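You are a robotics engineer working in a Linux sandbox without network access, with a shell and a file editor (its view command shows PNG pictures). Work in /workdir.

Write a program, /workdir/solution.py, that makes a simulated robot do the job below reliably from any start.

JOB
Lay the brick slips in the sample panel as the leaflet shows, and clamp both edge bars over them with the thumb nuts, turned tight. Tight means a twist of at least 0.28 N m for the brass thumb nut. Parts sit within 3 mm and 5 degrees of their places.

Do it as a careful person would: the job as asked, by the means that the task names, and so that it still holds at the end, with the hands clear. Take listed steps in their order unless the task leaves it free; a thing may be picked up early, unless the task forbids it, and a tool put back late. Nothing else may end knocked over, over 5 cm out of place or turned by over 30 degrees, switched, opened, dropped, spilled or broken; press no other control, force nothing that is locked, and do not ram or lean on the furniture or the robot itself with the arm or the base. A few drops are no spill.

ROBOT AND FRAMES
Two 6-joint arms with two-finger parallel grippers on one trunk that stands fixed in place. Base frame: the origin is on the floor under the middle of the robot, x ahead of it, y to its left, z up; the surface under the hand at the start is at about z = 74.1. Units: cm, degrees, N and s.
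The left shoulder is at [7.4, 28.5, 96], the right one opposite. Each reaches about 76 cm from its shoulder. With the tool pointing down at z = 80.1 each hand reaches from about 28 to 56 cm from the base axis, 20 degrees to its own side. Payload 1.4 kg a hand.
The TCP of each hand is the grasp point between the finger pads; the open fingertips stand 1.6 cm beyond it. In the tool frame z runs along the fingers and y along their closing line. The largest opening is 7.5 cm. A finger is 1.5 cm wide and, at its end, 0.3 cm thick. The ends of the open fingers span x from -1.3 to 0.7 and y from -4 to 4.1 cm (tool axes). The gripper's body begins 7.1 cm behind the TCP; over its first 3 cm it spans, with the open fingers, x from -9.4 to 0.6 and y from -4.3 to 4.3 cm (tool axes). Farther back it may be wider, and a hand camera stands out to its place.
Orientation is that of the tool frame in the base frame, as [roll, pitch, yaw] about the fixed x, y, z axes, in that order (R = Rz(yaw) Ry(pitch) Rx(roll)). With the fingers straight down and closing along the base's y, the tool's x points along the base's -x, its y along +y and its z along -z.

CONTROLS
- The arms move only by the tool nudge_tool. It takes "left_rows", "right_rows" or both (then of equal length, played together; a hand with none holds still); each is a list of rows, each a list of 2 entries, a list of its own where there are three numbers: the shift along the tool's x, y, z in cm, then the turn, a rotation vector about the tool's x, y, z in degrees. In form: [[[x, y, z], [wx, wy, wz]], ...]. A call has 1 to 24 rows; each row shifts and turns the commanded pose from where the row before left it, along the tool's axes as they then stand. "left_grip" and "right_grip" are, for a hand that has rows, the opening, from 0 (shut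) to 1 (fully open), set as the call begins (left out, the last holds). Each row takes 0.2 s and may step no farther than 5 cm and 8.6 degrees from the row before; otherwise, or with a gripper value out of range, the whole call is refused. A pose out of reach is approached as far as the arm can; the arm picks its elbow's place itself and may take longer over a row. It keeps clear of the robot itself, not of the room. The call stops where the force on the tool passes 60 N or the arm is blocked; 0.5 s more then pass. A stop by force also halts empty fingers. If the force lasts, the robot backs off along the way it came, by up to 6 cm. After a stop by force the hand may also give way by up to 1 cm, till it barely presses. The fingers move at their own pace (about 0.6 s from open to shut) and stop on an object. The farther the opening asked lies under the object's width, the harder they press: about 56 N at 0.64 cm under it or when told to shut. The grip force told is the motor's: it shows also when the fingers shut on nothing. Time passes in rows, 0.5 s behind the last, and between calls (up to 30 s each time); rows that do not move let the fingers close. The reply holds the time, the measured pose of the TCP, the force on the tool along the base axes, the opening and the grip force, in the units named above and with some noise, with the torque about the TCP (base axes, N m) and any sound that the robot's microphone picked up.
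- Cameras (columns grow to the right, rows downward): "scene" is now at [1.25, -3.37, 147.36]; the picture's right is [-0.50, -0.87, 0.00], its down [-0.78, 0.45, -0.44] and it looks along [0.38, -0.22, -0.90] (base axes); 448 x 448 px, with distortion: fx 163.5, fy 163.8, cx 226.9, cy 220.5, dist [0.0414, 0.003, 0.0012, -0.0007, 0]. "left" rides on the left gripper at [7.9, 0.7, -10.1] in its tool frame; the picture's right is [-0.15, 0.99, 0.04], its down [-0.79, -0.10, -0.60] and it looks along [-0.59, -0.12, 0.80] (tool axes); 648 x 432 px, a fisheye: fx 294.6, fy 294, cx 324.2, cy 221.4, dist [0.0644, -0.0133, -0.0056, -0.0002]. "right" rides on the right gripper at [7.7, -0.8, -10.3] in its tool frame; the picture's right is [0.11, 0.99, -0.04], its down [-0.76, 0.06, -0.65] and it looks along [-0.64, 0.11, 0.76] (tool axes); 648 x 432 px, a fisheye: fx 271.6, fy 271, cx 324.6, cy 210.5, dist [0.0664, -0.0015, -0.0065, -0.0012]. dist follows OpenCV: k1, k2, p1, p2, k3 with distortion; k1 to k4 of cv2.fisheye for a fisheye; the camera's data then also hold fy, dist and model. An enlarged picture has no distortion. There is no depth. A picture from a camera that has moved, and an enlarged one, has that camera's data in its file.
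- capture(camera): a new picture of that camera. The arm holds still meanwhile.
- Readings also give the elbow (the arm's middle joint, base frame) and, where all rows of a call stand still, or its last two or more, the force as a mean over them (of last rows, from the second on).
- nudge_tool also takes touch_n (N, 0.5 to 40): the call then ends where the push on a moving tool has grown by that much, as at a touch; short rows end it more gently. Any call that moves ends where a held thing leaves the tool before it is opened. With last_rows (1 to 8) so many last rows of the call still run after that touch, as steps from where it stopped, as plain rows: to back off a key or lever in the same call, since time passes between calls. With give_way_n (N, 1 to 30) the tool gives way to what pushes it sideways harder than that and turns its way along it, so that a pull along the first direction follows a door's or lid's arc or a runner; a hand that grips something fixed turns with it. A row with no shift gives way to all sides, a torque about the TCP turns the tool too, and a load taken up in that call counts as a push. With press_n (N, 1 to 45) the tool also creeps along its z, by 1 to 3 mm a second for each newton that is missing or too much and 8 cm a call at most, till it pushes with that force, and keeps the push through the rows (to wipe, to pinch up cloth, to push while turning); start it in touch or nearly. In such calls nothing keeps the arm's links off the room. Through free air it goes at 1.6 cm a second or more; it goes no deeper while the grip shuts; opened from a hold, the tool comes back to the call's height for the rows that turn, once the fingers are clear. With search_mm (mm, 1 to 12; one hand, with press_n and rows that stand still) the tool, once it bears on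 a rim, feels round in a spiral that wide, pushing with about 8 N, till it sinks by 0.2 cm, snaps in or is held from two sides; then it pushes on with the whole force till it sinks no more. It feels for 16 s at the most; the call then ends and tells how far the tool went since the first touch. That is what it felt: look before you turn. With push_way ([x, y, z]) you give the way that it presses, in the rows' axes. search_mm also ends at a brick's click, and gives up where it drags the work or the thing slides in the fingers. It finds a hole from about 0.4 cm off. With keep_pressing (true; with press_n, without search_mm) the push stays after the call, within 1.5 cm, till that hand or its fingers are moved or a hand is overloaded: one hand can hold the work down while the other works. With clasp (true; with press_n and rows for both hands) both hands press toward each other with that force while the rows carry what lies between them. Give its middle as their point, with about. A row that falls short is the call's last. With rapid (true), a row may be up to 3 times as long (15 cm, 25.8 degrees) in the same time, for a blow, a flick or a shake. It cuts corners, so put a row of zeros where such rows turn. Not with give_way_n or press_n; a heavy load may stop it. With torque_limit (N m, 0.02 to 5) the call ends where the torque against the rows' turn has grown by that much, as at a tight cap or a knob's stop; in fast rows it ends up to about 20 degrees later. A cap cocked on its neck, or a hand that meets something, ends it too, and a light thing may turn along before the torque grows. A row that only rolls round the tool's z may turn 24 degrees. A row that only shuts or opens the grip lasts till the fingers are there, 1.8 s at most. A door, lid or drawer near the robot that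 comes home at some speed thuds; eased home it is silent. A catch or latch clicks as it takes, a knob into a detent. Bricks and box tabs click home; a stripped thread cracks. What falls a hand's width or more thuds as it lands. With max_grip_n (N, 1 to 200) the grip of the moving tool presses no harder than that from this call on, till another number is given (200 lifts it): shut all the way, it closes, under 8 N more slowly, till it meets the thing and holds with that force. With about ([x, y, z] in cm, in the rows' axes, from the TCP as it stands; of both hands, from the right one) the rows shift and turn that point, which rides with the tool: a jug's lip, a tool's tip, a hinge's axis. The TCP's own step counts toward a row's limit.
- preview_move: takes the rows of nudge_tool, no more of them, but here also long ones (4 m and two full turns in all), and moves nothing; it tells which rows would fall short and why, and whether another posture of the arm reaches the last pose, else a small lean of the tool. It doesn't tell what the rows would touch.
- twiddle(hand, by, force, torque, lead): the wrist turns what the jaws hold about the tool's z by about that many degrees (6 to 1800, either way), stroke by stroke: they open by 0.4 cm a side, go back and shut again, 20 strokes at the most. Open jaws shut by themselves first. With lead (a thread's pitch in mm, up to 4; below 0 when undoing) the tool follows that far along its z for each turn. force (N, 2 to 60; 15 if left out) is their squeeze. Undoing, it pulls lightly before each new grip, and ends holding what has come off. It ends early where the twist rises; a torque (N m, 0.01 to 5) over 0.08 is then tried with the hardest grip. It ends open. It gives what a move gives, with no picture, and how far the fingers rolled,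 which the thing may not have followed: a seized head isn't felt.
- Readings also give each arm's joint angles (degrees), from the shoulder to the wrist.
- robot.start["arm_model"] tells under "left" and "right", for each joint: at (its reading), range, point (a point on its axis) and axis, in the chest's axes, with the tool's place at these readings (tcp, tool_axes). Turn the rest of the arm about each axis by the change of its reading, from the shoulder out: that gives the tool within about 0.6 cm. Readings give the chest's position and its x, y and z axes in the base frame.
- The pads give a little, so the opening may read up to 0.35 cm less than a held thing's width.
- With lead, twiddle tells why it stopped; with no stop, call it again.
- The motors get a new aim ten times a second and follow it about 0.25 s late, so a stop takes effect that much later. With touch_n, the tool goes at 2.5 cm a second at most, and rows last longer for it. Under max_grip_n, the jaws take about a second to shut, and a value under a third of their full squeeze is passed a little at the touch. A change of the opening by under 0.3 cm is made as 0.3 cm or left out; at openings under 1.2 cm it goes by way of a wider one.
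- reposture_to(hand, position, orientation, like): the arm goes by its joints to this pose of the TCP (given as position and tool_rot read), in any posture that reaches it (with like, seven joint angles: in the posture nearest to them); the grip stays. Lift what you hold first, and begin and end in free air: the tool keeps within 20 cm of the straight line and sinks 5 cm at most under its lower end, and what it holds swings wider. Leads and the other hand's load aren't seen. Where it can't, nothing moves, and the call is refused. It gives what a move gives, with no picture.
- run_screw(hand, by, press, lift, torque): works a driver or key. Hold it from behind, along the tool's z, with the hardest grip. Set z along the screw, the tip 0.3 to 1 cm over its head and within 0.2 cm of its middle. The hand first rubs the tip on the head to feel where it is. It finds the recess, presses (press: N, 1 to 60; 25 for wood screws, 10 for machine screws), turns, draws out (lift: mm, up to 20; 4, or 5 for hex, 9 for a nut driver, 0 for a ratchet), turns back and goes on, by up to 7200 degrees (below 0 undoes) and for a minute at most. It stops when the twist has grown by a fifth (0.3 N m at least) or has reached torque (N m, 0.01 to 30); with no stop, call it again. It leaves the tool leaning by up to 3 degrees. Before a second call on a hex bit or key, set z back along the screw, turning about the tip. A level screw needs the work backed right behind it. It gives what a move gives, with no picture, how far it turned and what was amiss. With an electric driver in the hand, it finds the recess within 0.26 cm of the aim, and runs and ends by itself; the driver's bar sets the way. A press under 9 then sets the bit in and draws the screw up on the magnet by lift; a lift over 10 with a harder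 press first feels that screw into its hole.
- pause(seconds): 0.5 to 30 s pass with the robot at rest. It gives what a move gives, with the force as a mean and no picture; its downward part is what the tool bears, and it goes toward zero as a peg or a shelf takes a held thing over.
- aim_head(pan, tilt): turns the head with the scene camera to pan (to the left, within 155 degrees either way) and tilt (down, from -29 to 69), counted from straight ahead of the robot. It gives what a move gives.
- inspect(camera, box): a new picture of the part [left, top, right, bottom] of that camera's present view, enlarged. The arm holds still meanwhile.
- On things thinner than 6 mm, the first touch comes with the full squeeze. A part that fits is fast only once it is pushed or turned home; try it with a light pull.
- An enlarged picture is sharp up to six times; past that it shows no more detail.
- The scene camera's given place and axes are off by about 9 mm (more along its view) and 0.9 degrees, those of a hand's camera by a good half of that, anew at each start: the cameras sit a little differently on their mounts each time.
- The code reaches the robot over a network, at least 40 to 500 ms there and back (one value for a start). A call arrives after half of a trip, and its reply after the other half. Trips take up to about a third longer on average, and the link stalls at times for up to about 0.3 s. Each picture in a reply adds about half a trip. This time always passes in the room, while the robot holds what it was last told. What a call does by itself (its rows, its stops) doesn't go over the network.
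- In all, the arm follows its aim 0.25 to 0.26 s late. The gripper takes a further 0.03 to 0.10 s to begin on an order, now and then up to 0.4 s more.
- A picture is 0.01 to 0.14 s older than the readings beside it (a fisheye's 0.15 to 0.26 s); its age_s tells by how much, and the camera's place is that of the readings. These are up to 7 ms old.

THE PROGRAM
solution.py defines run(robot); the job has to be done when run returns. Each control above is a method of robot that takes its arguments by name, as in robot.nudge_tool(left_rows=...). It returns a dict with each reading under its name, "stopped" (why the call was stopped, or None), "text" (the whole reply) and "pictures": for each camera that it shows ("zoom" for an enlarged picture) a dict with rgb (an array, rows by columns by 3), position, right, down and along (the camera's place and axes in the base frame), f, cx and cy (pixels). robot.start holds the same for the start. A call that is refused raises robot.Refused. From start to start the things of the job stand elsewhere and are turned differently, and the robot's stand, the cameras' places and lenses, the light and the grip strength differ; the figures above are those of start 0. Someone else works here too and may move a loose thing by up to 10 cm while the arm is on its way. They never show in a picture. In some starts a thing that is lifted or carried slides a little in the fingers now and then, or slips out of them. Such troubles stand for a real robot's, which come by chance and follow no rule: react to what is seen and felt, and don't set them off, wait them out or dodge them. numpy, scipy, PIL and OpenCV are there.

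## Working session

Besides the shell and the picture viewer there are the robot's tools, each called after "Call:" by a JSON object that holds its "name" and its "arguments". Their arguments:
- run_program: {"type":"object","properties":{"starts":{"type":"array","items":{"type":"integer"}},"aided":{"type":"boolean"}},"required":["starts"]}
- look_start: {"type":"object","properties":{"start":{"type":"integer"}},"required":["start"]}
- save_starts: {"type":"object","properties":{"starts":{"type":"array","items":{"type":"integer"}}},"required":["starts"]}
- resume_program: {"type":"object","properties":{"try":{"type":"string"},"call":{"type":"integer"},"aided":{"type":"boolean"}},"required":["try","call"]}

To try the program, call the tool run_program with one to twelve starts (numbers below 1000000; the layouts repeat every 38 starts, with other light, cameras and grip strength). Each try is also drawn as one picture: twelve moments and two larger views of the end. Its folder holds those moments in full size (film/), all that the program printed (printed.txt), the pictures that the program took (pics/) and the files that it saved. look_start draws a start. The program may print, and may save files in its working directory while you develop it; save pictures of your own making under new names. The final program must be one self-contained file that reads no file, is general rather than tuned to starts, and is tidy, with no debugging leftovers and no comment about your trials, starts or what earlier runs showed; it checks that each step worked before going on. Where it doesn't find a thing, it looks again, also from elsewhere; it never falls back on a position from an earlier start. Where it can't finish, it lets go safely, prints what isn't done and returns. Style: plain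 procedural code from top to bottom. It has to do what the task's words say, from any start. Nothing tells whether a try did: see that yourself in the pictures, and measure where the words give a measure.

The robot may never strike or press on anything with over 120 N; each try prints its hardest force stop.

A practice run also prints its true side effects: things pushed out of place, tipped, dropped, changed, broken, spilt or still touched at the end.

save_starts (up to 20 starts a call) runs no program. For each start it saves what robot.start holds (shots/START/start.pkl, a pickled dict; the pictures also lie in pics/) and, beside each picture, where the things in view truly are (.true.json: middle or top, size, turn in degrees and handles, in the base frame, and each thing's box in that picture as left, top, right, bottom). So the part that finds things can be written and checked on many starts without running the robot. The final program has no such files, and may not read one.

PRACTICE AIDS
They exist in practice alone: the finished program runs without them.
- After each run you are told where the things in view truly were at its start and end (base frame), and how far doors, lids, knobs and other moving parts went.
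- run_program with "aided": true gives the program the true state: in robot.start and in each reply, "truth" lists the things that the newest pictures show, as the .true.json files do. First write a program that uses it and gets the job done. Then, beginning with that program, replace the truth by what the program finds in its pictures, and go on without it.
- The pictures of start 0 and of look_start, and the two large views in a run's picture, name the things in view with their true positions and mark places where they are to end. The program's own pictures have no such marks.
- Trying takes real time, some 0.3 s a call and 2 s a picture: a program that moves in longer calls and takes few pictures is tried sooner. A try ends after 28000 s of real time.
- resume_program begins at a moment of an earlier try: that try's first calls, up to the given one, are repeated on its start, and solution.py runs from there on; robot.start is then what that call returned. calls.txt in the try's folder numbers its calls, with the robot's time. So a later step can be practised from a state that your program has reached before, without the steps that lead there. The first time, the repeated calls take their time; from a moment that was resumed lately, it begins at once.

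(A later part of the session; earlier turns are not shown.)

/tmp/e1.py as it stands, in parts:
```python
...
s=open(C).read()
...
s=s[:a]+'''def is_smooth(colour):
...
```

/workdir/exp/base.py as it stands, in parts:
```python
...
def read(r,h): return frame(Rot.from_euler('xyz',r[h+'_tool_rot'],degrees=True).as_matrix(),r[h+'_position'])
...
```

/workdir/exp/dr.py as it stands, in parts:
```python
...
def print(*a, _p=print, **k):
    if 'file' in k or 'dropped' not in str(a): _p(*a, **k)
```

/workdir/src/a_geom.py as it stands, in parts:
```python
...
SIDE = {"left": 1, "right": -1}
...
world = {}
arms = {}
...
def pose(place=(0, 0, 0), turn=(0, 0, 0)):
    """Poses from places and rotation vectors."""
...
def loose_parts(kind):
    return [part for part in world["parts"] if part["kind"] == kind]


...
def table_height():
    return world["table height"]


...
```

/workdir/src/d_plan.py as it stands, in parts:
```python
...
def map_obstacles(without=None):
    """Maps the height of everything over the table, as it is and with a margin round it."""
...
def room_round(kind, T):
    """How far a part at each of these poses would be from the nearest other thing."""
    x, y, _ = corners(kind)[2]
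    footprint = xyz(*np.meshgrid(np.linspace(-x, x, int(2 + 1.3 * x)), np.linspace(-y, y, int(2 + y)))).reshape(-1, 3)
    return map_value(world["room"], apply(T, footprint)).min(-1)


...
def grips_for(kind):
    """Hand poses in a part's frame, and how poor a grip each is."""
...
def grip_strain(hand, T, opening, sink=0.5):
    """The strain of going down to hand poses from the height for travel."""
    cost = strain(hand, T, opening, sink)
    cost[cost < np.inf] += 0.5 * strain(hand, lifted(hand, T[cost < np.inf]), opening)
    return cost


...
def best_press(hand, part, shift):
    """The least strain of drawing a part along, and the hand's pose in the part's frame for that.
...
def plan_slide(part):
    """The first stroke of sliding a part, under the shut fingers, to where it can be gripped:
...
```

```bash
cd /workdir && for s in 501 504 507; do echo == $s; grep -E "DROPPED|SIGHT|TROUBLE|SEATED|SURVEY|PICKED|SETDOWN|SLID" runs/068_start$s/out.txt | cut -c1-260 | tail -22; done
```

```text
== 501
[226 t425] TROUBLE in pick_up the fingers do not get round the yellow slip
[226 t425] TROUBLE in seat_one the fingers do not get round the yellow slip
[234 t438] SURVEY [1] [ 43.26 -18.62  74.12] [('r', [33.2, -58.4]), ('h', [59.6, 11.0]), ('y', [35.8, 9.7]), ('h', [55.4, 28.6]), ('h', [65.0, -52.7]), ('e', [27.4, -31.5]), ('t', [57.1, -29.5]), ('h', [57.6, -39.1]), ('r', [39.7, 19.8]), ('t', [58.6, -2.1]), 
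[237 t454] SIGHT #159-159 guess [-7.46 28.35  0.8 ] yaw -0 tilt 0 | got [-7.84 28.19  0.47] yaw -1 tilt 0 | true [-7.9 28.3  0.8] -179.0 0
[239 t456] SIGHT #160-163 guess [-7.84 28.19  0.47] yaw -1 tilt 0 | got [-7.74 28.12  0.37] yaw -1 tilt 0 | true [-7.9 28.3  0.8] -179.0 0
[250 t468] TROUBLE in pick_up the fingers do not get round the yellow slip
[250 t468] TROUBLE in seat_one the fingers do not get round the yellow slip
[258 t482] SURVEY [1] [ 43.26 -18.62  74.12] [('r', [33.2, -58.4]), ('h', [59.6, 11.0]), ('y', [35.8, 9.7]), ('e', [27.4, -31.5]), ('h', [55.4, 28.6]), ('t', [57.1, -29.6]), ('h', [57.6, -39.1]), ('r', [39.7, 19.8]), ('t', [58.6, -2.1]), ('e', [28.4, -8.3]), (
[261 t498] SIGHT #164-164 guess [-7.47 28.35  0.8 ] yaw -0 tilt 0 | got [-7.85 28.19  0.45] yaw -1 tilt 0 | true [-7.9 28.3  0.8] -179.0 0
[263 t500] SIGHT #165-165 guess [-7.85 28.19  0.45] yaw -1 tilt 0 | got [-7.72 28.15  0.38] yaw -1 tilt 0 | true [-7.9 28.3  0.8] -179.0 0
[274 t512] TROUBLE in pick_up the fingers do not get round the yellow slip
[274 t512] TROUBLE in seat_one the fingers do not get round the yellow slip
[282 t526] SURVEY [1] [ 43.26 -18.62  74.12] [('r', [33.2, -58.4]), ('h', [59.6, 11.0]), ('y', [35.8, 9.7]), ('h', [55.4, 28.6]), ('e', [27.4, -31.5]), ('t', [57.1, -29.6]), ('h', [57.6, -39.1]), ('r', [39.7, 19.8]), ('t', [58.6, -2.1]), ('h', [65.0, -52.6]), 
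[285 t541] SIGHT #166-166 guess [-7.46 28.35  0.8 ] yaw -0 tilt 0 | got [-7.86 28.22  0.43] yaw -1 tilt 0 | true [-7.9 28.3  0.8] -179.0 0
[287 t543] SIGHT #167-170 guess [-7.86 28.22  0.43] yaw -1 tilt 0 | got [-7.78 28.13  0.39] yaw -1 tilt 1 | true [-7.9 28.3  0.8] -179.0 0
[299 t557] TROUBLE in pick_up the fingers do not get round the yellow slip
[299 t557] TROUBLE in seat_one the fingers do not get round the yellow slip
[307 t571] SURVEY [1] [ 43.26 -18.62  74.12] [('h', [59.6, 11.0]), ('r', [33.2, -58.4]), ('y', [35.8, 9.7]), ('e', [27.4, -31.5]), ('h', [55.4, 28.6]), ('t', [57.1, -29.6]), ('h', [57.6, -39.1]), ('h', [65.0, -52.6]), ('r', [39.7, 19.8]), ('t', [58.6, -2.1]), 
[310 t586] SIGHT #171-171 guess [-7.46 28.35  0.8 ] yaw -0 tilt 0 | got [-7.84 28.27  0.47] yaw -1 tilt 0 | true [-7.9 28.3  0.8] -179.0 0
[312 t588] SIGHT #172-175 guess [-7.84 28.27  0.47] yaw -1 tilt 0 | got [-7.76 28.1   0.41] yaw -1 tilt 0 | true [-7.9 28.3  0.8] -179.0 0
[323 t600] TROUBLE in pick_up the fingers do not get round the yellow slip
[323 t600] TROUBLE in seat_one the fingers do not get round the yellow slip
== 504
[637 t1094] TROUBLE in pick_up the fingers do not get round the edge bar
[637 t1094] TROUBLE in seat_one the fingers do not get round the edge bar
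[645 t1104] SURVEY [0, 1, 2, 3, 4, 5, 6, 7] [ 39.57 -21.52  74.43] [('t', [59.5, -24.4]), ('e', [23.2, -34.9]), ('e', [37.5, -39.0], 'perched'), ('t', [52.7, -21.1])] 
[648 t1114] SIGHT #361-365 guess [ -2.05 -17.52   2.93] yaw 174 tilt 0 | got [ -2.09 -17.6    2.99] yaw 174 tilt 1 | true [ -2.  -17.6   3. ] -96.0 0
[650 t1116] SIGHT #366-370 guess [ -2.09 -17.6    2.99] yaw 174 tilt 1 | got [ -2.04 -17.53   2.94] yaw 174 tilt 1 | true [ -2.  -17.6   3. ] -96.0 0
[662 t1130] TROUBLE in pick_up the fingers do not get round the edge bar
[662 t1130] TROUBLE in seat_one the fingers do not get round the edge bar
[670 t1139] SURVEY [0, 1, 2, 3, 4, 5, 6, 7] [ 39.57 -21.52  74.43] [('t', [59.5, -24.4]), ('e', [23.2, -34.9]), ('e', [37.5, -39.0], 'perched'), ('t', [52.7, -21.1])] 
[673 t1150] SIGHT #371-375 guess [ -2.05 -17.52   2.93] yaw 174 tilt 0 | got [ -1.9  -17.54   2.82] yaw 174 tilt 0 | true [ -2.  -17.6   3. ] -96.0 0
[675 t1152] SIGHT #376-380 guess [ -1.9  -17.54   2.82] yaw 174 tilt 0 | got [ -1.98 -17.56   2.96] yaw 174 tilt 2 | true [ -2.  -17.6   3. ] -96.0 0
[687 t1165] TROUBLE in pick_up the fingers do not get round the edge bar
[687 t1165] TROUBLE in seat_one the fingers do not get round the edge bar
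[695 t1174] SURVEY [0, 1, 2, 3, 4, 5, 6, 7] [ 39.57 -21.52  74.43] [('t', [59.5, -24.4]), ('e', [23.2, -34.9]), ('e', [37.5, -39.0], 'perched'), ('t', [52.7, -21.1])] 
[698 t1185] SIGHT #381-385 guess [ -2.05 -17.52   2.93] yaw 174 tilt 0 | got [ -2.09 -17.63   3.  ] yaw 174 tilt 2 | true [ -2.  -17.6   3. ] -96.0 0
[700 t1187] SIGHT #386-390 guess [ -2.09 -17.63   3.  ] yaw 174 tilt 2 | got [ -2.07 -17.54   2.91] yaw 174 tilt 1 | true [ -2.  -17.6   3. ] -96.0 0
[711 t1200] TROUBLE in pick_up the fingers do not get round the edge bar
[711 t1200] TROUBLE in seat_one the fingers do not get round the edge bar
[719 t1209] SURVEY [0, 1, 2, 3, 4, 5, 6, 7] [ 39.57 -21.52  74.43] [('e', [23.2, -34.9]), ('t', [59.5, -24.4]), ('e', [37.5, -39.0], 'perched'), ('t', [52.7, -21.1])] 
[722 t1220] SIGHT #391-395 guess [ -2.05 -17.52   2.93] yaw 174 tilt 0 | got [ -2.01 -17.57   2.91] yaw 174 tilt 1 | true [ -2.  -17.6   3. ] -96.0 0
[724 t1222] SIGHT #396-400 guess [ -2.01 -17.57   2.91] yaw 174 tilt 1 | got [ -1.99 -17.58   2.94] yaw 174 tilt 2 | true [ -2.  -17.6   3. ] -96.0 0
[735 t1234] TROUBLE in pick_up the fingers do not get round the edge bar
[735 t1234] TROUBLE in seat_one the fingers do not get round the edge bar
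== 507
[88 t206] SIGHT #104-108 guess [ -0.53 -15.82   3.2 ] yaw 86 tilt 3 | got [ -0.24 -14.29   3.86] yaw 82 tilt 12 | true [ -0.3 -14.1   4. ] -97.0 12
[90 t208] SIGHT #109-113 guess [ -0.24 -14.29   3.86] yaw 82 tilt 12 | got [ -0.27 -14.29   3.88] yaw 82 tilt 12 | true [ -0.3 -14.1   4. ] -97.0 12
[94 t214] PICKED right yellow slip 4 vs plan [ 0.09 -0.01 -0.07  0.14 -0.37  0.2 ] open 5.86 5.900000000000001
[119 t252] SEATED right 1 25 [-0.06 -0.05 -0.01  0.    0.01  0.04] true [-0.16  0.02  0.09  0.  ]
[125 t261] SURVEY [1] [ 37.98 -15.89  73.31] [('h', [49.2, -57.2]), ('h', [34.8, 33.3]), ('h', [61.4, -41.4]), ('r', [34.2, 14.8]), ('e', [22.8, -5.1]), ('y', [22.8, -29.7]), ('h', [52.5, 29.4]), ('e', [32.6, -45.4]), ('t', [57.9, -48.6]), ('t', [51.1, 11.4]),
[134 t281] PICKED right edge bar 4 vs plan [-0.08 -0.    0.   -0.17 -0.38 -0.08] open 3.87 3.9333333333333336
[140 t292] SETDOWN right 6 [ 29. -60.]
[140 t292] TROUBLE in seat_one no yellow slip can be reached
[147 t300] SURVEY [1] [ 37.98 -15.89  73.31] [('h', [49.2, -57.2]), ('h', [34.8, 33.3]), ('h', [61.4, -41.4]), ('r', [34.2, 14.8]), ('e', [22.8, -5.1]), ('h', [52.5, 29.4]), ('y', [22.8, -29.8]), ('t', [57.9, -48.6]), ('e', [28.6, -59.9]), ('t', [51.0, 11.4]),
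[147 t300] TROUBLE in seat_one no yellow slip can be reached
[151 t300] SURVEY [1] [ 37.98 -15.89  73.31] [('h', [49.2, -57.2]), ('h', [61.4, -41.4]), ('h', [34.8, 33.3]), ('r', [34.2, 14.8]), ('e', [22.8, -5.1]), ('y', [22.8, -29.7]), ('r', [32.0, 23.0]), ('h', [52.5, 29.4]), ('t', [57.9, -48.6]), ('e', [28.6, -59.9]),
[151 t300] TROUBLE in seat_one no yellow slip can be reached
[155 t300] SURVEY [1] [ 37.98 -15.89  73.31] [('h', [49.2, -57.2]), ('h', [34.8, 33.3]), ('h', [61.4, -41.4]), ('r', [34.2, 14.8]), ('e', [22.7, -5.1]), ('y', [22.8, -29.7]), ('h', [52.5, 29.4]), ('t', [57.9, -48.6]), ('t', [51.0, 11.4]), ('e', [28.6, -59.9]),
[155 t300] TROUBLE in seat_one no yellow slip can be reached
[159 t300] SURVEY [1] [ 37.98 -15.89  73.31] [('h', [34.8, 33.3]), ('h', [49.2, -57.2]), ('h', [61.4, -41.4]), ('r', [34.2, 14.8]), ('e', [22.8, -5.1]), ('y', [22.8, -29.7]), ('h', [52.5, 29.4]), ('t', [57.9, -48.6]), ('e', [28.6, -59.9]), ('t', [51.0, 11.4]),
[159 t300] TROUBLE in seat_one no yellow slip can be reached
[163 t300] SURVEY [1] [ 37.98 -15.89  73.31] [('h', [34.8, 33.3]), ('h', [49.2, -57.2]), ('h', [61.4, -41.4]), ('r', [34.2, 14.8]), ('e', [22.7, -5.1]), ('y', [22.8, -29.7]), ('h', [52.5, 29.4]), ('t', [57.9, -48.6]), ('e', [28.7, -59.9]), ('t', [51.0, 11.4]),
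[163 t300] TROUBLE in seat_one no yellow slip can be reached
[167 t300] SURVEY [1] [ 37.98 -15.89  73.31] [('h', [34.8, 33.3]), ('h', [49.2, -57.2]), ('h', [61.4, -41.4]), ('r', [34.2, 14.8]), ('e', [22.7, -5.1]), ('y', [22.8, -29.7]), ('h', [52.5, 29.4]), ('t', [57.9, -48.6]), ('e', [28.7, -59.9]), ('t', [51.0, 11.4]),
[167 t300] TROUBLE in seat_one no yellow slip can be reached
[171 t300] SURVEY [1] [ 37.98 -15.89  73.31] [('h', [49.2, -57.2]), ('h', [34.8, 33.3]), ('h', [61.4, -41.4]), ('r', [34.2, 14.8]), ('e', [22.8, -5.1]), ('y', [22.8, -29.7]), ('h', [52.5, 29.4]), ('t', [57.9, -48.6]), ('e', [28.6, -59.9]), ('t', [51.0, 11.4]),
[171 t300] TROUBLE in seat_one no yellow slip can be reached
```

View /workdir/runs/068_start507/film.png

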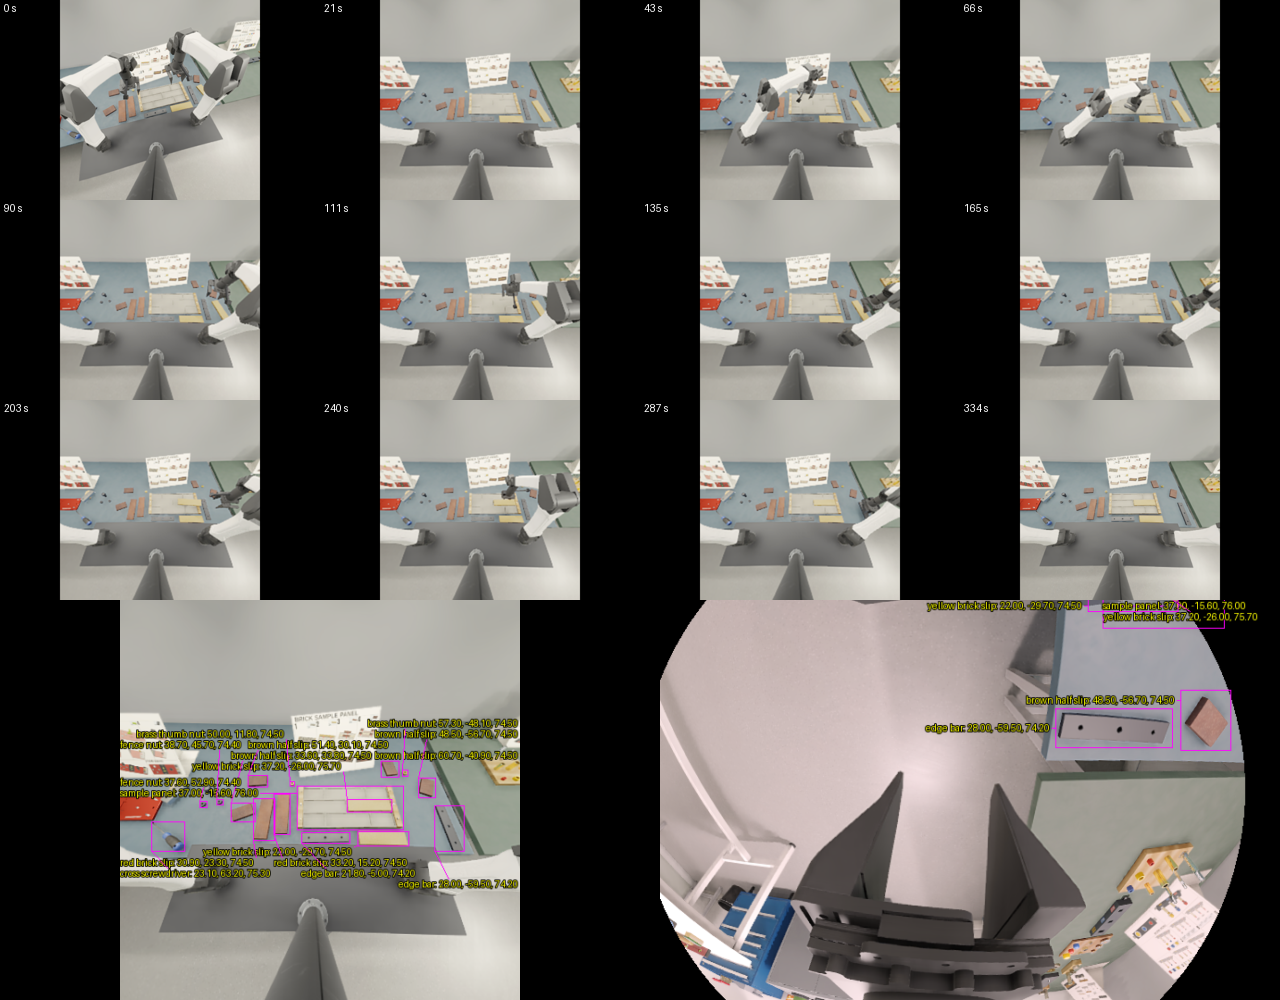

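```bash
cd /workdir && cat tools/st.py; cat exp/w2.py; cat layouts.txt | head -50; cat tools/ed.py
```

```text
import sys,pickle,gzip,json,glob,numpy as np
run,n=sys.argv[1],int(sys.argv[2]);f=gzip.open(f'/workdir/runs/{run}/states.pkl.gz')
while True:
    k,w,a=pickle.load(f)
    if k==n: break
p=json.load(open(sorted(glob.glob(f'/workdir/runs/{run}/pics/*scene.json'))[0]));w['lens']=dict(f=p['f'],cy=p['cy'],rgb=np.zeros((448,448,3),np.uint8))
pickle.dump((w,a),open('/tmp/state.pkl','wb'))

def resume(robot):
    w,a=pickle.loads(STATE);world.clear();world.update(w);arms.update(a)
    for h in SIDE: note(h,robot.start);arms[h].update(aim=arms[h]['read'])
    map_obstacles()
FAIL=[1]
def step(robot):
    if FAIL: FAIL.pop();raise Trouble('dropped')
    seat_one(robot,'edge bar')
def run(robot):
    resume(robot);robot=Spy(robot);robot.start={'pictures':{'scene':world['lens']}}
    forget(loose_parts('edge bar')[0])
    arms['right']['load']={'kind':'edge bar','pose':inv(hand_pose('right'))@pose((45.2,1.7,78.8),(0,0,177)),'score':.6,'stance':stance(0)}
    insist(robot,step);look_over(robot)
-- 0
   sample p [43.6, 20.1, 4.2] [74.1, 78.3] [([38.7, -32.9], -103.0)]
   yellow b [18.7, 5.5, 1.4] [74.1, 75.5] [([39.0, 1.1], -132.0), ([29.7, -61.9], -6.0)]
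   red bric [18.7, 5.5, 1.4] [74.1, 75.5] [([41.2, 16.2], 177.0), ([25.8, -73.3], 147.0)]
   brown ha [8.9, 5.5, 1.4] [74.1, 75.5] [([52.3, -0.8], 161.0), ([55.7, 10.6], 46.0), ([54.4, -76.7], -28.0), ([50.4, -65.8], -140.0)]
   edge bar [3.7, 19.3, 1.0] [74.1, 75.1] [([24.2, -14.0], -14.0), ([23.4, -35.7], -15.0)]
   brass th [2.5, 2.5, 1.4] [74.1, 75.5] [([53.1, -49.5], 83.0), ([56.9, -16.5], 111.0)]
   other [('fence nut', [48.9, 30.4]), ('cross screwdriver', [36.0, 39.8])]
-- 1
   sample p [48.7, 22.4, 4.7] [74.5, 79.2] [([42.6, -17.7], -84.0)]
   leaflet [44.5, 20.4, 28.1] [74.5, 102.6] [([72.9, -14.7], -84.0)]
   yellow b [20.9, 6.1, 1.6] [74.5, 76.1] [([34.6, 29.2], 86.0), ([38.9, -58.4], 16.0)]
   red bric [20.9, 6.1, 1.6] [74.5, 76.1] [([33.5, 13.3], -1.0), ([39.3, -47.7], -1.0)]
   brown ha [9.9, 6.1, 1.6] [74.5, 76.1] [([45.6, 26.8], -179.0), ([62.5, 18.1], -18.0), ([71.1, -43.7], 169.0), ([59.6, -58.6], 84.0)]
   edge bar [4.1, 21.5, 1.1] [74.5, 75.6] [([24.1, -5.2], 6.0), ([28.3, -31.0], 8.0)]
   brass th [2.8, 2.8, 1.6] [74.5, 76.1] [([59.0, -15.8], 70.0), ([60.0, -20.7], 54.0)]
   other [('fence nut', [39.2, 45.9])]
-- 2
   sample p [43.1, 19.9, 4.2] [73.2, 77.4] [([45.0, -18.7], -89.0)]
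   yellow b [18.5, 5.4, 1.4] [73.2, 74.6] [([40.2, 14.2], 173.0), ([36.8, -59.9], 164.0)]
   red bric [18.5, 5.4, 1.4] [73.2, 74.6] [([36.8, -47.9], -29.0), ([45.6, 27.0], -24.0)]
   brown ha [8.8, 5.4, 1.4] [73.2, 74.6] [([72.3, 5.1], -22.0), ([64.4, 19.4], -70.0), ([71.0, -46.7], 23.0), ([59.1, -58.7], -75.0)]
   edge bar [3.6, 19.1, 1.0] [73.2, 74.1] [([28.7, -2.4], -6.0), ([29.2, -26.2], 1.0)]
   brass th [2.5, 2.5, 1.4] [73.2, 74.6] [([56.1, 7.8], -63.0), ([54.1, -48.7], 7.0)]
   other [('fence nut', [52.4, 43.5]), ('cross screwdriver', [44.0, 60.8]), ('handle knob', [58.4, 43.0])]
-- 3
   sample p [46.5, 21.4, 4.5] [73.6, 78.1] [([38.4, -14.8], -95.0)]
   leaflet [40.3, 18.5, 25.5] [73.6, 99.1] [([68.6, -17.3], -95.0)]
   yellow b [20.0, 5.9, 1.5] [73.6, 75.1] [([33.3, 24.9], -7.0), ([28.5, -45.0], 8.0)]
   red bric [20.0, 5.9, 1.5] [73.6, 75.1] [([34.3, 15.9], -12.0), ([29.4, -61.2], 142.0)]
   brown ha [9.5, 5.9, 1.5] [73.6, 75.1] [([57.2, 7.5], -113.0), ([34.4, 36.2], -109.0), ([59.3, -42.6], 7.0), ([52.2, -57.6], -150.0)]
   edge bar [3.9, 20.6, 1.0] [73.6, 74.6] [([24.8, -1.5], -5.0), ([21.9, -25.5], -5.0)]
   brass th [2.7, 2.7, 1.5] [73.6, 75.1] [([52.1, 17.8], -47.0), ([36.4, -50.8], 133.0)]
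   other [('fence nut', [46.3, 46.8])]
-- 4
   sample p [47.8, 22.0, 4.7] [73.0, 77.7] [([35.6, -31.4], -94.0)]
   yellow b [20.5, 6.0, 1.6] [73.0, 74.6] [([32.1, -61.7], -180.0), ([36.1, -1.8], 174.0)]
   red bric [20.5, 6.0, 1.6] [73.0, 74.6] [([34.1, 8.9], -13.0), ([24.2, -72.4], -14.0)]
   brown ha [9.7, 6.0, 1.6] [73.0, 74.6] [([32.0, 20.7], 0.0), ([56.2, -0.3], -159.0), ([56.2, -58.5], -3.0), ([44.9, -74.1], -41.0)]
   edge bar [4.0, 21.2, 1.1] [73.0, 74.1] [([20.6, -16.6], -7.0), ([18.9, -44.3], -9.0)]
   brass th [2.8, 2.8, 1.6] [73.0, 74.6] [([56.6, -12.2], 17.0), ([46.2, -63.6], 5.0)]
   other [('fence nut', [45.8, 29.6])]
-- 5
   sample p [46.5, 21.4, 4.5] [73.8, 78.3] [([37.0, -19.5], -95.0)]
   leaflet [39.7, 18.2, 25.1] [73.8, 98.9] [([71.0, -28.6], -89.0)]
   yellow b [20.0, 5.9, 1.5] [73.8, 75.4] [([28.4, -48.4], 174.0), ([32.8, 11.8], 160.0)]
   red bric [20.0, 5.9, 1.5] [73.8, 75.4] [([31.0, 32.5], 106.0), ([25.0, -65.1], -80.0)]
   brown ha [9.5, 5.9, 1.5] [73.8, 75.4] [([46.4, 20.5], 117.0), ([72.1, 1.6], -67.0), ([52.5, -43.1], 94.0), ([55.6, -55.4], 157.0)]
   edge bar [3.9, 20.6, 1.0] [73.8, 74.8] [([22.2, -4.2], 2.0), ([20.0, -28.5], -2.0)]
   brass th [2.7, 2.7, 1.5] [73.8, 75.4] [([54.6, -1.2], -48.0), ([50.0, -29.0], -170.0)]
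import re
def sub(f,a,b,n=1):
    s=open(f).read();assert a in s,(f,a);open(f,'w').write(s.replace(a,b,n))
def subfn(f,name,new):
    s=open(f).read()
    i=s.index('\ndef %s('%name)+1;m=re.search(r'\n\n\n',s[i:]);j=i+m.start() if m else len(s)
    open(f,'w').write(s[:i]+new.strip('\n')+s[j:] if new else s[:i]+s[j+3:])
A,B,C,D,E,F,G=['/workdir/src/'+n+'.py' for n in 'a_geom b_vision c_survey d_plan e_arm f_skills g_main'.split()]
```

```bash
cd /workdir && grep -A9 -- "-- 13$" layouts.txt; grep -n ADVANCE runs/068_start507/out.txt; cat > tools/ld.py <<'P'
import glob,pickle,gzip,sys
exec(''.join(open(f).read() for f in sorted(glob.glob('/workdir/src/[a-g]_*.py'))))
np.set_printoptions(suppress=True, precision=2, linewidth=170)
def states(run):
    f=gzip.open(f'/workdir/runs/{run}/states.pkl.gz');out=[]
    try:
        while True: out.append(pickle.load(f))
    except EOFError: return out
def load(run,n):
    k,w,a=[s for s in states(run) if s[0]==n][-1]
    world.clear();world.update(w);arms.update(a);map_obstacles()
P
cat > /tmp/t1.py <<'P'
exec(open('/workdir/tools/ld.py').read())
load('068_start507',140)
part=loose_parts('yellow slip')[0];print(part['pose'],world['scale'],table_height())
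for h in SIDE: print(h,arms[h]['errors'],arms[h]['mount'][:3,3])
map_obstacles(part)
print('room',room_round('yellow slip',part['pose']))
for sh in [(0,-3,0),(0,-8,0),(0,-12,0),(0,3,0)]:
    for h in SIDE: print(sh,h,best_press(h,part,np.array(sh,float))[0])
grips,poor=grips_for('yellow slip')
for dy in range(0,-40,-4):
    print(dy,[ (round(float(min((grip_strain(h,pose((dx,dy,0))@part['pose']@grips[poor<2],8.4)).min() for h in SIDE)),1), round(float(room_round('yellow slip',pose((dx,dy,0))@part['pose'])),1)) for dx in (0,3,6,10)])
print(plan_slide(part)[0])
P
python3 /tmp/t1.py
```

```text
-- 13
   sample p [46.6, 21.4, 4.5] [73.7, 78.2] [([37.0, -15.6], -89.0)]
   yellow b [20.0, 5.9, 1.5] [73.7, 75.3] [([30.4, -57.3], -167.0), ([22.0, -29.7], -89.0)]
   red bric [20.0, 5.9, 1.5] [73.7, 75.3] [([33.2, 15.2], -178.0), ([30.9, 23.3], 179.0)]
   brown ha [9.5, 5.9, 1.5] [73.7, 75.3] [([33.6, 33.8], -66.0), ([51.4, 30.1], 95.0), ([60.7, -40.9], 7.0), ([48.5, -56.7], 157.0)]
   edge bar [3.9, 20.6, 1.0] [73.7, 74.7] [([21.8, -5.0], 1.0), ([31.9, -45.1], 88.0)]
   brass th [2.7, 2.7, 1.5] [73.7, 75.3] [([50.0, 11.8], 2.0), ([57.3, -48.1], -123.0)]
   other []
-- 14
   sample p [43.3, 19.9, 4.2] [73.5, 77.7] [([42.4, -9.7], -82.0)]
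133:[66 t150] ADVANCE yellow slip
150:[85 t192] ADVANCE yellow slip
206:[125 t261] ADVANCE yellow slip
222:[140 t292] ADVANCE yellow slip
228:[147 t300] ADVANCE yellow slip
231:[151 t300] ADVANCE yellow slip
234:[155 t300] ADVANCE yellow slip
237:[159 t300] ADVANCE yellow slip
240:[163 t300] ADVANCE yellow slip
243:[167 t300] ADVANCE yellow slip
246:[171 t300] ADVANCE yellow slip
[[  0.    -1.     0.    22.82]
 [  1.     0.     0.   -29.75]
 [  0.     0.     1.    73.31]
 [  0.     0.     0.     1.  ]] 1.0350877192982457 73.31382106786432
left [ 0.4   0.13 -0.05  2.12  0.58 -3.01  0.21  0.27  0.61  2.04 -0.31 -1.    0.04 -1.03  0.02  0.01 -0.   -0.07  0.27] [  8.34   1.32 -10.27]
right [ 0.03  0.66 -0.36  2.32  0.69 -2.24  0.19  0.2   1.19  1.7  -0.07 -0.81 -0.05 -1.07  0.02  0.02  0.08 -0.3   0.19] [  7.84  -0.95 -10.3 ]
room 1.4
(0, -3, 0) left inf
(0, -3, 0) right 1.1360030070538933
(0, -8, 0) left inf
(0, -8, 0) right 1.1394122585828765
(0, -12, 0) left inf
(0, -12, 0) right 1.1916088992756029
(0, 3, 0) left inf
(0, 3, 0) right 1.1356510816837821
0 [(inf, 1.4), (inf, -0.2), (inf, -0.2), (inf, -0.2)]
-4 [(inf, 1.4), (inf, -0.2), (inf, -0.2), (inf, -0.2)]
-8 [(inf, 1.4), (4.9, -0.2), (1.3, -0.2), (0.6, -0.2)]
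-12 [(inf, 1.8), (6.1, -0.2), (2.2, -0.2), (1.3, -0.2)]
-16 [(inf, 1.8), (2.0, -0.2), (0.2, -0.2), (0.1, -0.2)]
-20 [(1.8, -0.2), (0.9, -0.2), (0.1, -0.2), (0.0, -0.2)]
-24 [(0.1, -0.2), (0.1, -0.2), (0.1, -0.2), (0.0, -0.2)]
-28 [(0.1, -0.2), (0.0, -0.2), (0.0, -0.2), (0.0, -0.2)]
-32 [(0.2, -0.2), (0.0, -0.2), (0.0, -0.2), (0.0, -0.2)]
-36 [(0.1, -0.2), (0.1, -0.2), (0.2, -0.2), (0.3, -0.2)]
inf
```

```bash
cd /workdir && ls exp tools; for s in 503; do echo == $s; grep -E "DROPPED|SIGHT|TROUBLE|SEATED|SURVEY|PICKED|SETDOWN|SLID|STOP" runs/068_start$s/out.txt | cut -c1-220 | tail -42; done
```

```text
exp:
a1.py
base.py
d1.py
dr.py
e1.py
e2.py
e3.py
e4.py
peek.py
q1.py
s1.py
s2.py
s3.py
s4.py
t18.py
u.py
w1.py
w2.py
x0.py
x1.py
x2.py
x3.py
x4.py
x5.py
x6.py
x7.py
x8.py
x9.py

tools:
cand.py
cases.py
ed.py
ends.py
ev.sh
fin.sh
final.py
fits.py
fr.py
fz.py
jumps.py
ld.py
lg.sh
mk.sh
mont.py
nut2.py
nutt.py
replay.py
sc.py
seq.sh
simplan.py
srch.py
st.py
sv.py
svall.py
truth.py
tw.py
un.py
v0.py
v1.py
== 503
[562 t1133] SEATED left 5 20 [ 0.06  0.07  0.02 -0.   -0.06 -0.19] true [ 0.06 -0.01  0.11  0.  ]
[568 t1145] SURVEY [0, 1, 2, 3, 4, 5, 6, 7] [ 32.49 -25.95  75.91] [('t', [49.7, -30.3]), ('t', [54.8, -5.8]), ('e', [15.9, -39.5]), ('e', [17.1, -14.4])] 
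[577 t1169] SLID right edge bar 9 [ -0. -11.   0.] [ 15.84 -50.3 ]
[585 t1182] PICKED right edge bar 4 vs plan [-0.06 -0.01  0.08 -0.03  0.6  -0.24] open 4.04 4.086666666666667
[588 t1190] DROPPED edge bar [-10.05 -24.76   8.77]
[588 t1190] TROUBLE in seat_load dropped
[588 t1190] TROUBLE in seat_one dropped
[595 t1198] SURVEY [0, 1, 2, 3, 4, 5, 6, 7] [ 32.49 -25.95  75.91] [('t', [49.7, -30.3]), ('t', [54.8, -5.8]), ('e', [17.1, -14.4])] MISSING
[627 t1322] TROUBLE in travel the arm did not arrive
[627 t1322] TROUBLE in slide the arm did not arrive
[627 t1322] TROUBLE in seat_one the arm did not arrive
[635 t1337] SURVEY [0, 1, 2, 3, 4, 5, 6, 7] [ 32.49 -25.95  75.91] [('t', [49.7, -30.3]), ('t', [54.8, -5.8]), ('e', [17.1, -14.4])] MISSING
[670 t1470] SIGHT #363-363 guess [-15.35  11.56   0.54] yaw 86 tilt 0 | got [-15.18  11.61   0.31] yaw 86 tilt 0 | true [-15.2  11.9   0.5] -5.0 0
[677 t1485] SIGHT #364-364 guess [-14.45  24.54   0.31] yaw 86 tilt 0 | got [-14.53  24.52   0.29] yaw 87 tilt 0 | true [-14.5  24.8   0.5] -4.0 0
[677 t1485] SLID left edge bar 11 [ 1.25 11.93  0.  ] [17.97 -1.43]
[679 t1489] SIGHT #365-365 guess [-14.53  24.52   0.29] yaw 87 tilt 0 | got [-14.59  24.55   0.3 ] yaw 86 tilt 0 | true [-14.5  24.8   0.5] -4.0 0
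[686 t1503] SIGHT #366-366 guess [-13.83  37.16   0.3 ] yaw 86 tilt 0 | got [-13.9   37.36   0.29] yaw 86 tilt 0 | true [-13.7  37.6   0.5] -4.0 0
[686 t1503] SLID left edge bar 9 [ 1.25 11.93  0.  ] [18.59 11.41]
[688 t1507] SIGHT #367-367 guess [-13.9   37.36   0.29] yaw 86 tilt 0 | got [-13.96  37.36   0.28] yaw 87 tilt 0 | true [-13.7  37.6   0.5] -4.0 0
[695 t1522] SIGHT #368-368 guess [-3.83 43.01  0.28] yaw 87 tilt 0 | got [-3.71 42.73  0.38] yaw 86 tilt 0 | true [-3.5 42.8  0.5] -4.0 0
[695 t1522] SLID left edge bar 9 [9.53 5.5  0.  ] [28.78 16.78]
[697 t1525] SIGHT #369-369 guess [-3.71 42.73  0.38] yaw 86 tilt 0 | got [-3.67 42.73  0.28] yaw 86 tilt 0 | true [-3.5 42.8  0.5] -4.0 0
[699 t1528] SIGHT #370-370 guess [-3.67 42.73  0.28] yaw 86 tilt 0 | got [-3.69 42.66  0.32] yaw 86 tilt 0 | true [-3.5 42.8  0.5] -4.0 0
[705 t1537] PICKED left edge bar 6 vs plan [-0.19 -0.01  0.22  0.06  0.46  0.32] open 4.05 4.086666666666667
[730 t1571] SEATED left 8 25 [-0.   -0.1   0.01  0.08  0.   -0.06] true [ 0.02 -0.09  0.07  0.  ]
[736 t1583] SURVEY [0, 1, 2, 3, 4, 5, 6, 7, 8] [ 32.49 -25.95  75.91] [('t', [49.7, -30.3]), ('t', [54.8, -5.8])] MISSING
[767 t1700] TROUBLE in seat_one no loose edge bar is in sight
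[773 t1710] SURVEY [0, 1, 2, 3, 4, 5, 6, 7, 8] [ 32.49 -25.95  75.91] [('t', [49.7, -30.3]), ('t', [54.8, -5.8])] MISSING
[804 t1828] TROUBLE in seat_one no loose edge bar is in sight
[810 t1838] SURVEY [0, 1, 2, 3, 4, 5, 6, 7, 8] [ 32.49 -25.95  75.91] [('t', [49.7, -30.3]), ('t', [54.8, -5.8])] MISSING
[846 t1976] TROUBLE in seat_one no loose edge bar is in sight
[852 t1985] SURVEY [0, 1, 2, 3, 4, 5, 6, 7, 8] [ 32.49 -25.95  75.91] [('t', [49.7, -30.3]), ('t', [54.8, -5.8])] MISSING
[875 t2071] SIGHT #388-407 guess [ 9.06 21.18  4.44] yaw 176 tilt 0 | got [ 9.38 22.12  3.76] yaw 175 tilt 5 | true [ 1.9 22.7  3.4] 85.0 0
[875 t2071] TROUBLE in seat_one the edge bar is not where it was
[881 t2082] SURVEY [0, 1, 2, 3, 4, 5, 6, 7, 8] [ 32.49 -25.95  75.91] [('t', [49.7, -30.3]), ('t', [54.8, -5.8])] MISSING
[915 t2214] TROUBLE in seat_one no loose edge bar is in sight
[921 t2223] SURVEY [0, 1, 2, 3, 4, 5, 6, 7, 8] [ 32.49 -25.95  75.91] [('t', [49.7, -30.3]), ('t', [54.8, -5.8])] MISSING
[952 t2341] TROUBLE in seat_one no loose edge bar is in sight
[958 t2350] SURVEY [0, 1, 2, 3, 4, 5, 6, 7, 8] [ 32.49 -25.95  75.91] [('t', [49.7, -30.3]), ('t', [54.8, -5.8])] MISSING
[994 t2491] TROUBLE in seat_one no loose edge bar is in sight
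[1000 t2500] SURVEY [0, 1, 2, 3, 4, 5, 6, 7, 8] [ 32.49 -25.95  75.91] [('t', [49.7, -30.3]), ('t', [54.8, -5.8])] MISSING
[1031 t2618] TROUBLE in seat_one no loose edge bar is in sight
```

View /workdir/runs/068_start503/film.png

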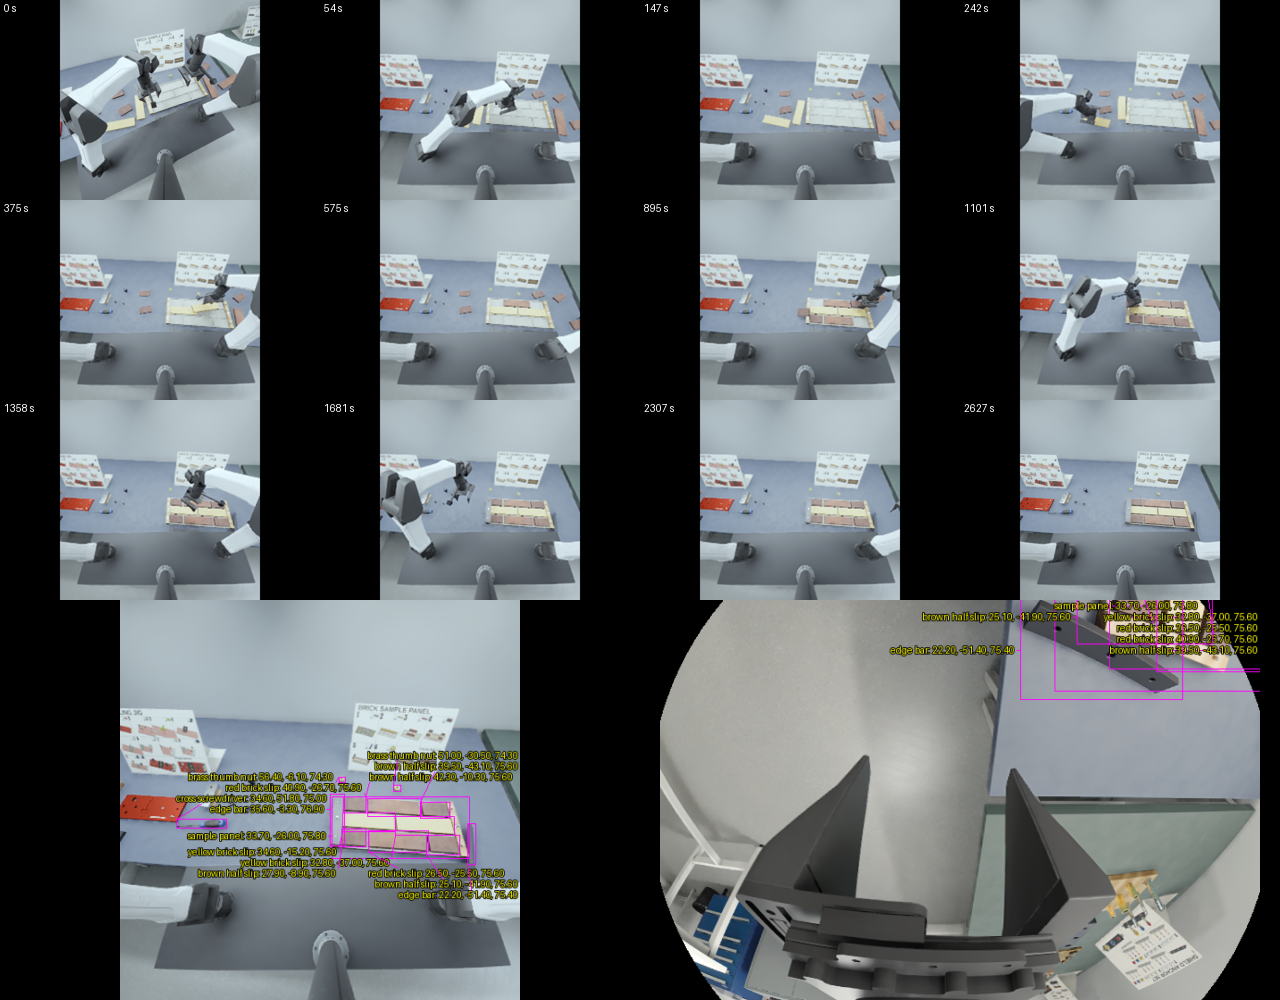

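```bash
cd /workdir && for s in 501 502 503 504 505 506 507 508; do echo == $s; grep -E "DROPPED" runs/068_start$s/out.txt | cut -c1-80; done; cat tools/simplan.py; sed -n 1,400p runs/068_start503/out.txt >/dev/null; grep -n -B6 -A2 "627 t1322\] TROUBLE in travel" runs/068_start503/out.txt | cut -c1-200
```

```text
== 501
[77 t180] DROPPED yellow slip [ -0.94 -17.37   8.14]
[152 t293] DROPPED yellow slip [-7.22 27.03  8.11]
== 502
[81 t184] DROPPED yellow slip [  3.08 -15.55   8.03]
[143 t285] DROPPED yellow slip [-1.88  8.6   7.73]
[181 t368] DROPPED red slip [-4.35  3.01  8.63]
[255 t507] DROPPED red slip [6.67 2.46 5.5 ]
[302 t598] DROPPED half slip [-0.91 16.71  8.07]
[365 t710] DROPPED half slip [ 3.34 15.76  6.9 ]
[403 t788] DROPPED half slip [ 13.06 -17.96   7.63]
[490 t945] DROPPED half slip [  6.83 -10.2    7.73]
[552 t1047] DROPPED edge bar [ -9.73 -19.24   8.76]
[629 t1157] DROPPED edge bar [ -0.33 -19.83   8.97]
== 503
[84 t213] DROPPED yellow slip [ 3.04 25.72  8.96]
[155 t372] DROPPED yellow slip [ 3.41 -6.26  8.2 ]
[210 t477] DROPPED red slip [  6.21 -12.44   7.97]
[272 t591] DROPPED red slip [-5.77 -0.69  7.93]
[328 t701] DROPPED half slip [-0.84 24.83  8.15]
[390 t826] DROPPED half slip [  6.2  -17.17   5.49]
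[469 t956] DROPPED half slip [ -4.24 -19.28   8.22]
[524 t1060] DROPPED half slip [ 4.06 20.96  8.33]
[588 t1190] DROPPED edge bar [-10.05 -24.76   8.77]
== 504
[77 t171] DROPPED yellow slip [ -3.7  -21.22   8.39]
[140 t267] DROPPED yellow slip [-1.07 24.64  8.09]
[198 t368] DROPPED red slip [ 8.22 -7.54  8.63]
[259 t465] DROPPED red slip [ 3.33 24.28  8.26]
[321 t570] DROPPED half slip [  6.74 -19.21   8.37]
[385 t670] DROPPED half slip [ 9.33 23.21  8.23]
[449 t780] DROPPED half slip [ 8.69 13.3   6.04]
[508 t896] DROPPED half slip [ -4.22 -16.57   8.58]
[564 t990] DROPPED edge bar [ -1.96 -19.65   7.53]
== 505
[79 t173] DROPPED yellow slip [-4.54 49.05  8.09]
[140 t277] DROPPED yellow slip [ 1.43 18.9   7.91]
[334 t515] DROPPED red slip [-6.28 -1.05  4.74]
[382 t608] DROPPED red slip [ 1.19 11.77  8.49]
[445 t718] DROPPED half slip [-7.9  14.69  5.5 ]
[484 t797] DROPPED half slip [ -4.64 -16.21   6.73]
[541 t905] DROPPED half slip [  7.89 -14.93   6.4 ]
[607 t1033] DROPPED half slip [ 3.63 23.72  7.86]
[829 t1616] DROPPED edge bar [-4.26 19.59  9.11]
[950 t1849] DROPPED edge bar [-5.41 24.46  8.9 ]
== 506
[75 t195] DROPPED yellow slip [ -0.06 -11.63   5.4 ]
[115 t287] DROPPED yellow slip [-1.18 10.95  8.66]
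[180 t410] DROPPED red slip [  6.71 -11.73   8.35]
[240 t525] DROPPED red slip [ 0.94 21.16  9.21]
[348 t746] DROPPED half slip [-6.71 17.03  7.7 ]
[386 t837] DROPPED half slip [  9.76 -25.18   8.38]
[472 t1009] DROPPED half slip [-1.52 16.08  8.03]
[545 t1150] DROPPED half slip [ 9.07 -5.85  8.28]
[630 t1357] DROPPED edge bar [-2.73 -2.34  8.66]
[687 t1461] DROPPED edge bar [ 0.17 12.33  8.3 ]
== 507
[77 t182] DROPPED yellow slip [  1.08 -14.78   8.31]
== 508
[79 t168] DROPPED yellow slip [-3.77 44.84  8.23]
[152 t275] DROPPED yellow slip [-0.59 12.08  7.89]
[209 t374] DROPPED red slip [-0.96 -9.4   7.92]
[277 t481] DROPPED red slip [6.91 3.83 8.36]
[336 t581] DROPPED half slip [ -4.09 -15.52   8.59]
[374 t656] DROPPED half slip [-4.79 15.52  7.76]
[437 t766] DROPPED half slip [-0.79 20.94  8.08]
[500 t869] DROPPED half slip [  9.15 -13.6    6.6 ]
[538 t942] DROPPED edge bar [-14.29 -11.14   8.59]
[623 t1059] DROPPED edge bar [ -3.81 -14.53   8.1 ]
exec(open('/workdir/tools/sv.py').read())
_h=open('/workdir/dev/hooks.py').read();_LAST={};exec(_h[_h.index('def true_world'):_h.index('def true_off')])
O=[];C=[0]
_bp=best_plan
def best_plan(p,parts):
    r=_bp(p,parts);C[0]=r[0]
    if p is plan_room: O.append('ROOM')
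    return r
def park_all(*a,**k): pass
def pick_up(r,h,part,grip): forget(part);arms[h]['load']=part
def set_down(r,h,t): world['parts'].append(dict(kind=arms[h]['load']['kind'],pose=t));O.append('s%.0f,'%C[0])
def seat_load(r,h,seat,t=None): world['seated'][seat]=seat_pose(seat);O.append('%s%.0f,'%(h[0].upper(),C[0]))
screw_on=seat_load
def slide(r,h,part,press,shift): part['pose']=pose(shift)@part['pose'];O.append('d%.0f/%.0f@%.0f,'%(length(shift),C[0],slant(press)))
for s in map(int,sys.argv[1:]):
    O.clear();t=time.time()
    if s in RUNS:
        tp=setup(s);survey(None)
        for k,T in tp: add_part(dict(kind=k,pose=T))
    else: world.clear();true_world(truth(s))
    world.update(failures=0,chance=np.random.default_rng(0))
    for h in SIDE: arms[h]=dict(errors=np.array([0,0,0,1.25,0,0,.1,.2,1.1,.7+(.8*(s in RUNS)),.1,-.45-.8*(s in RUNS),0,-.6,0,0,0,0,0]),barred=[],mount=pose((8.1,0,-10.5)))
    for kind in KINDS:
        O.append(' '+kind[0].upper()+':')
        try:
            for _ in open_seats(kind): seat_one(None,kind)
        except Trouble as e: O.append('STUCK '+str(e));break
    print(s,''.join(O),'%.0fs'%(time.time()-t),flush=True)
789-[625 t1315]   travel right 2 [ 45.58 -33.55  94.51] [-6. 48. 49. 86. 90. 14.]
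790-[626 t1315] SEARCH [ 62.   -37.95  75.91] 5 [('t', [49.7, -30.3]), ('t', [54.8, -5.8]), ('e', [17.1, -14.4])]
791-[626 t1315] SEARCH [ 62.   -13.95  75.91] 0 [('t', [49.7, -30.3]), ('t', [54.8, -5.8]), ('e', [17.1, -14.4])]
792-[626 t1315] SEARCH [62.   12.05 75.91] 0 [('t', [49.7, -30.3]), ('t', [54.8, -5.8]), ('e', [17.1, -14.4])]
793-[626 t1315] ADVANCE edge bar
794-[627 t1322] SOUND right hand out of reach, approached as far as the arm can row 23 (row 23: the arm would meet the robot's body; short by 0.4 cm and 1.0 degrees)
795:[627 t1322] TROUBLE in travel the arm did not arrive
796-[627 t1322] TROUBLE in slide the arm did not arrive
797-[627 t1322] TROUBLE in seat_one the arm did not arrive
```

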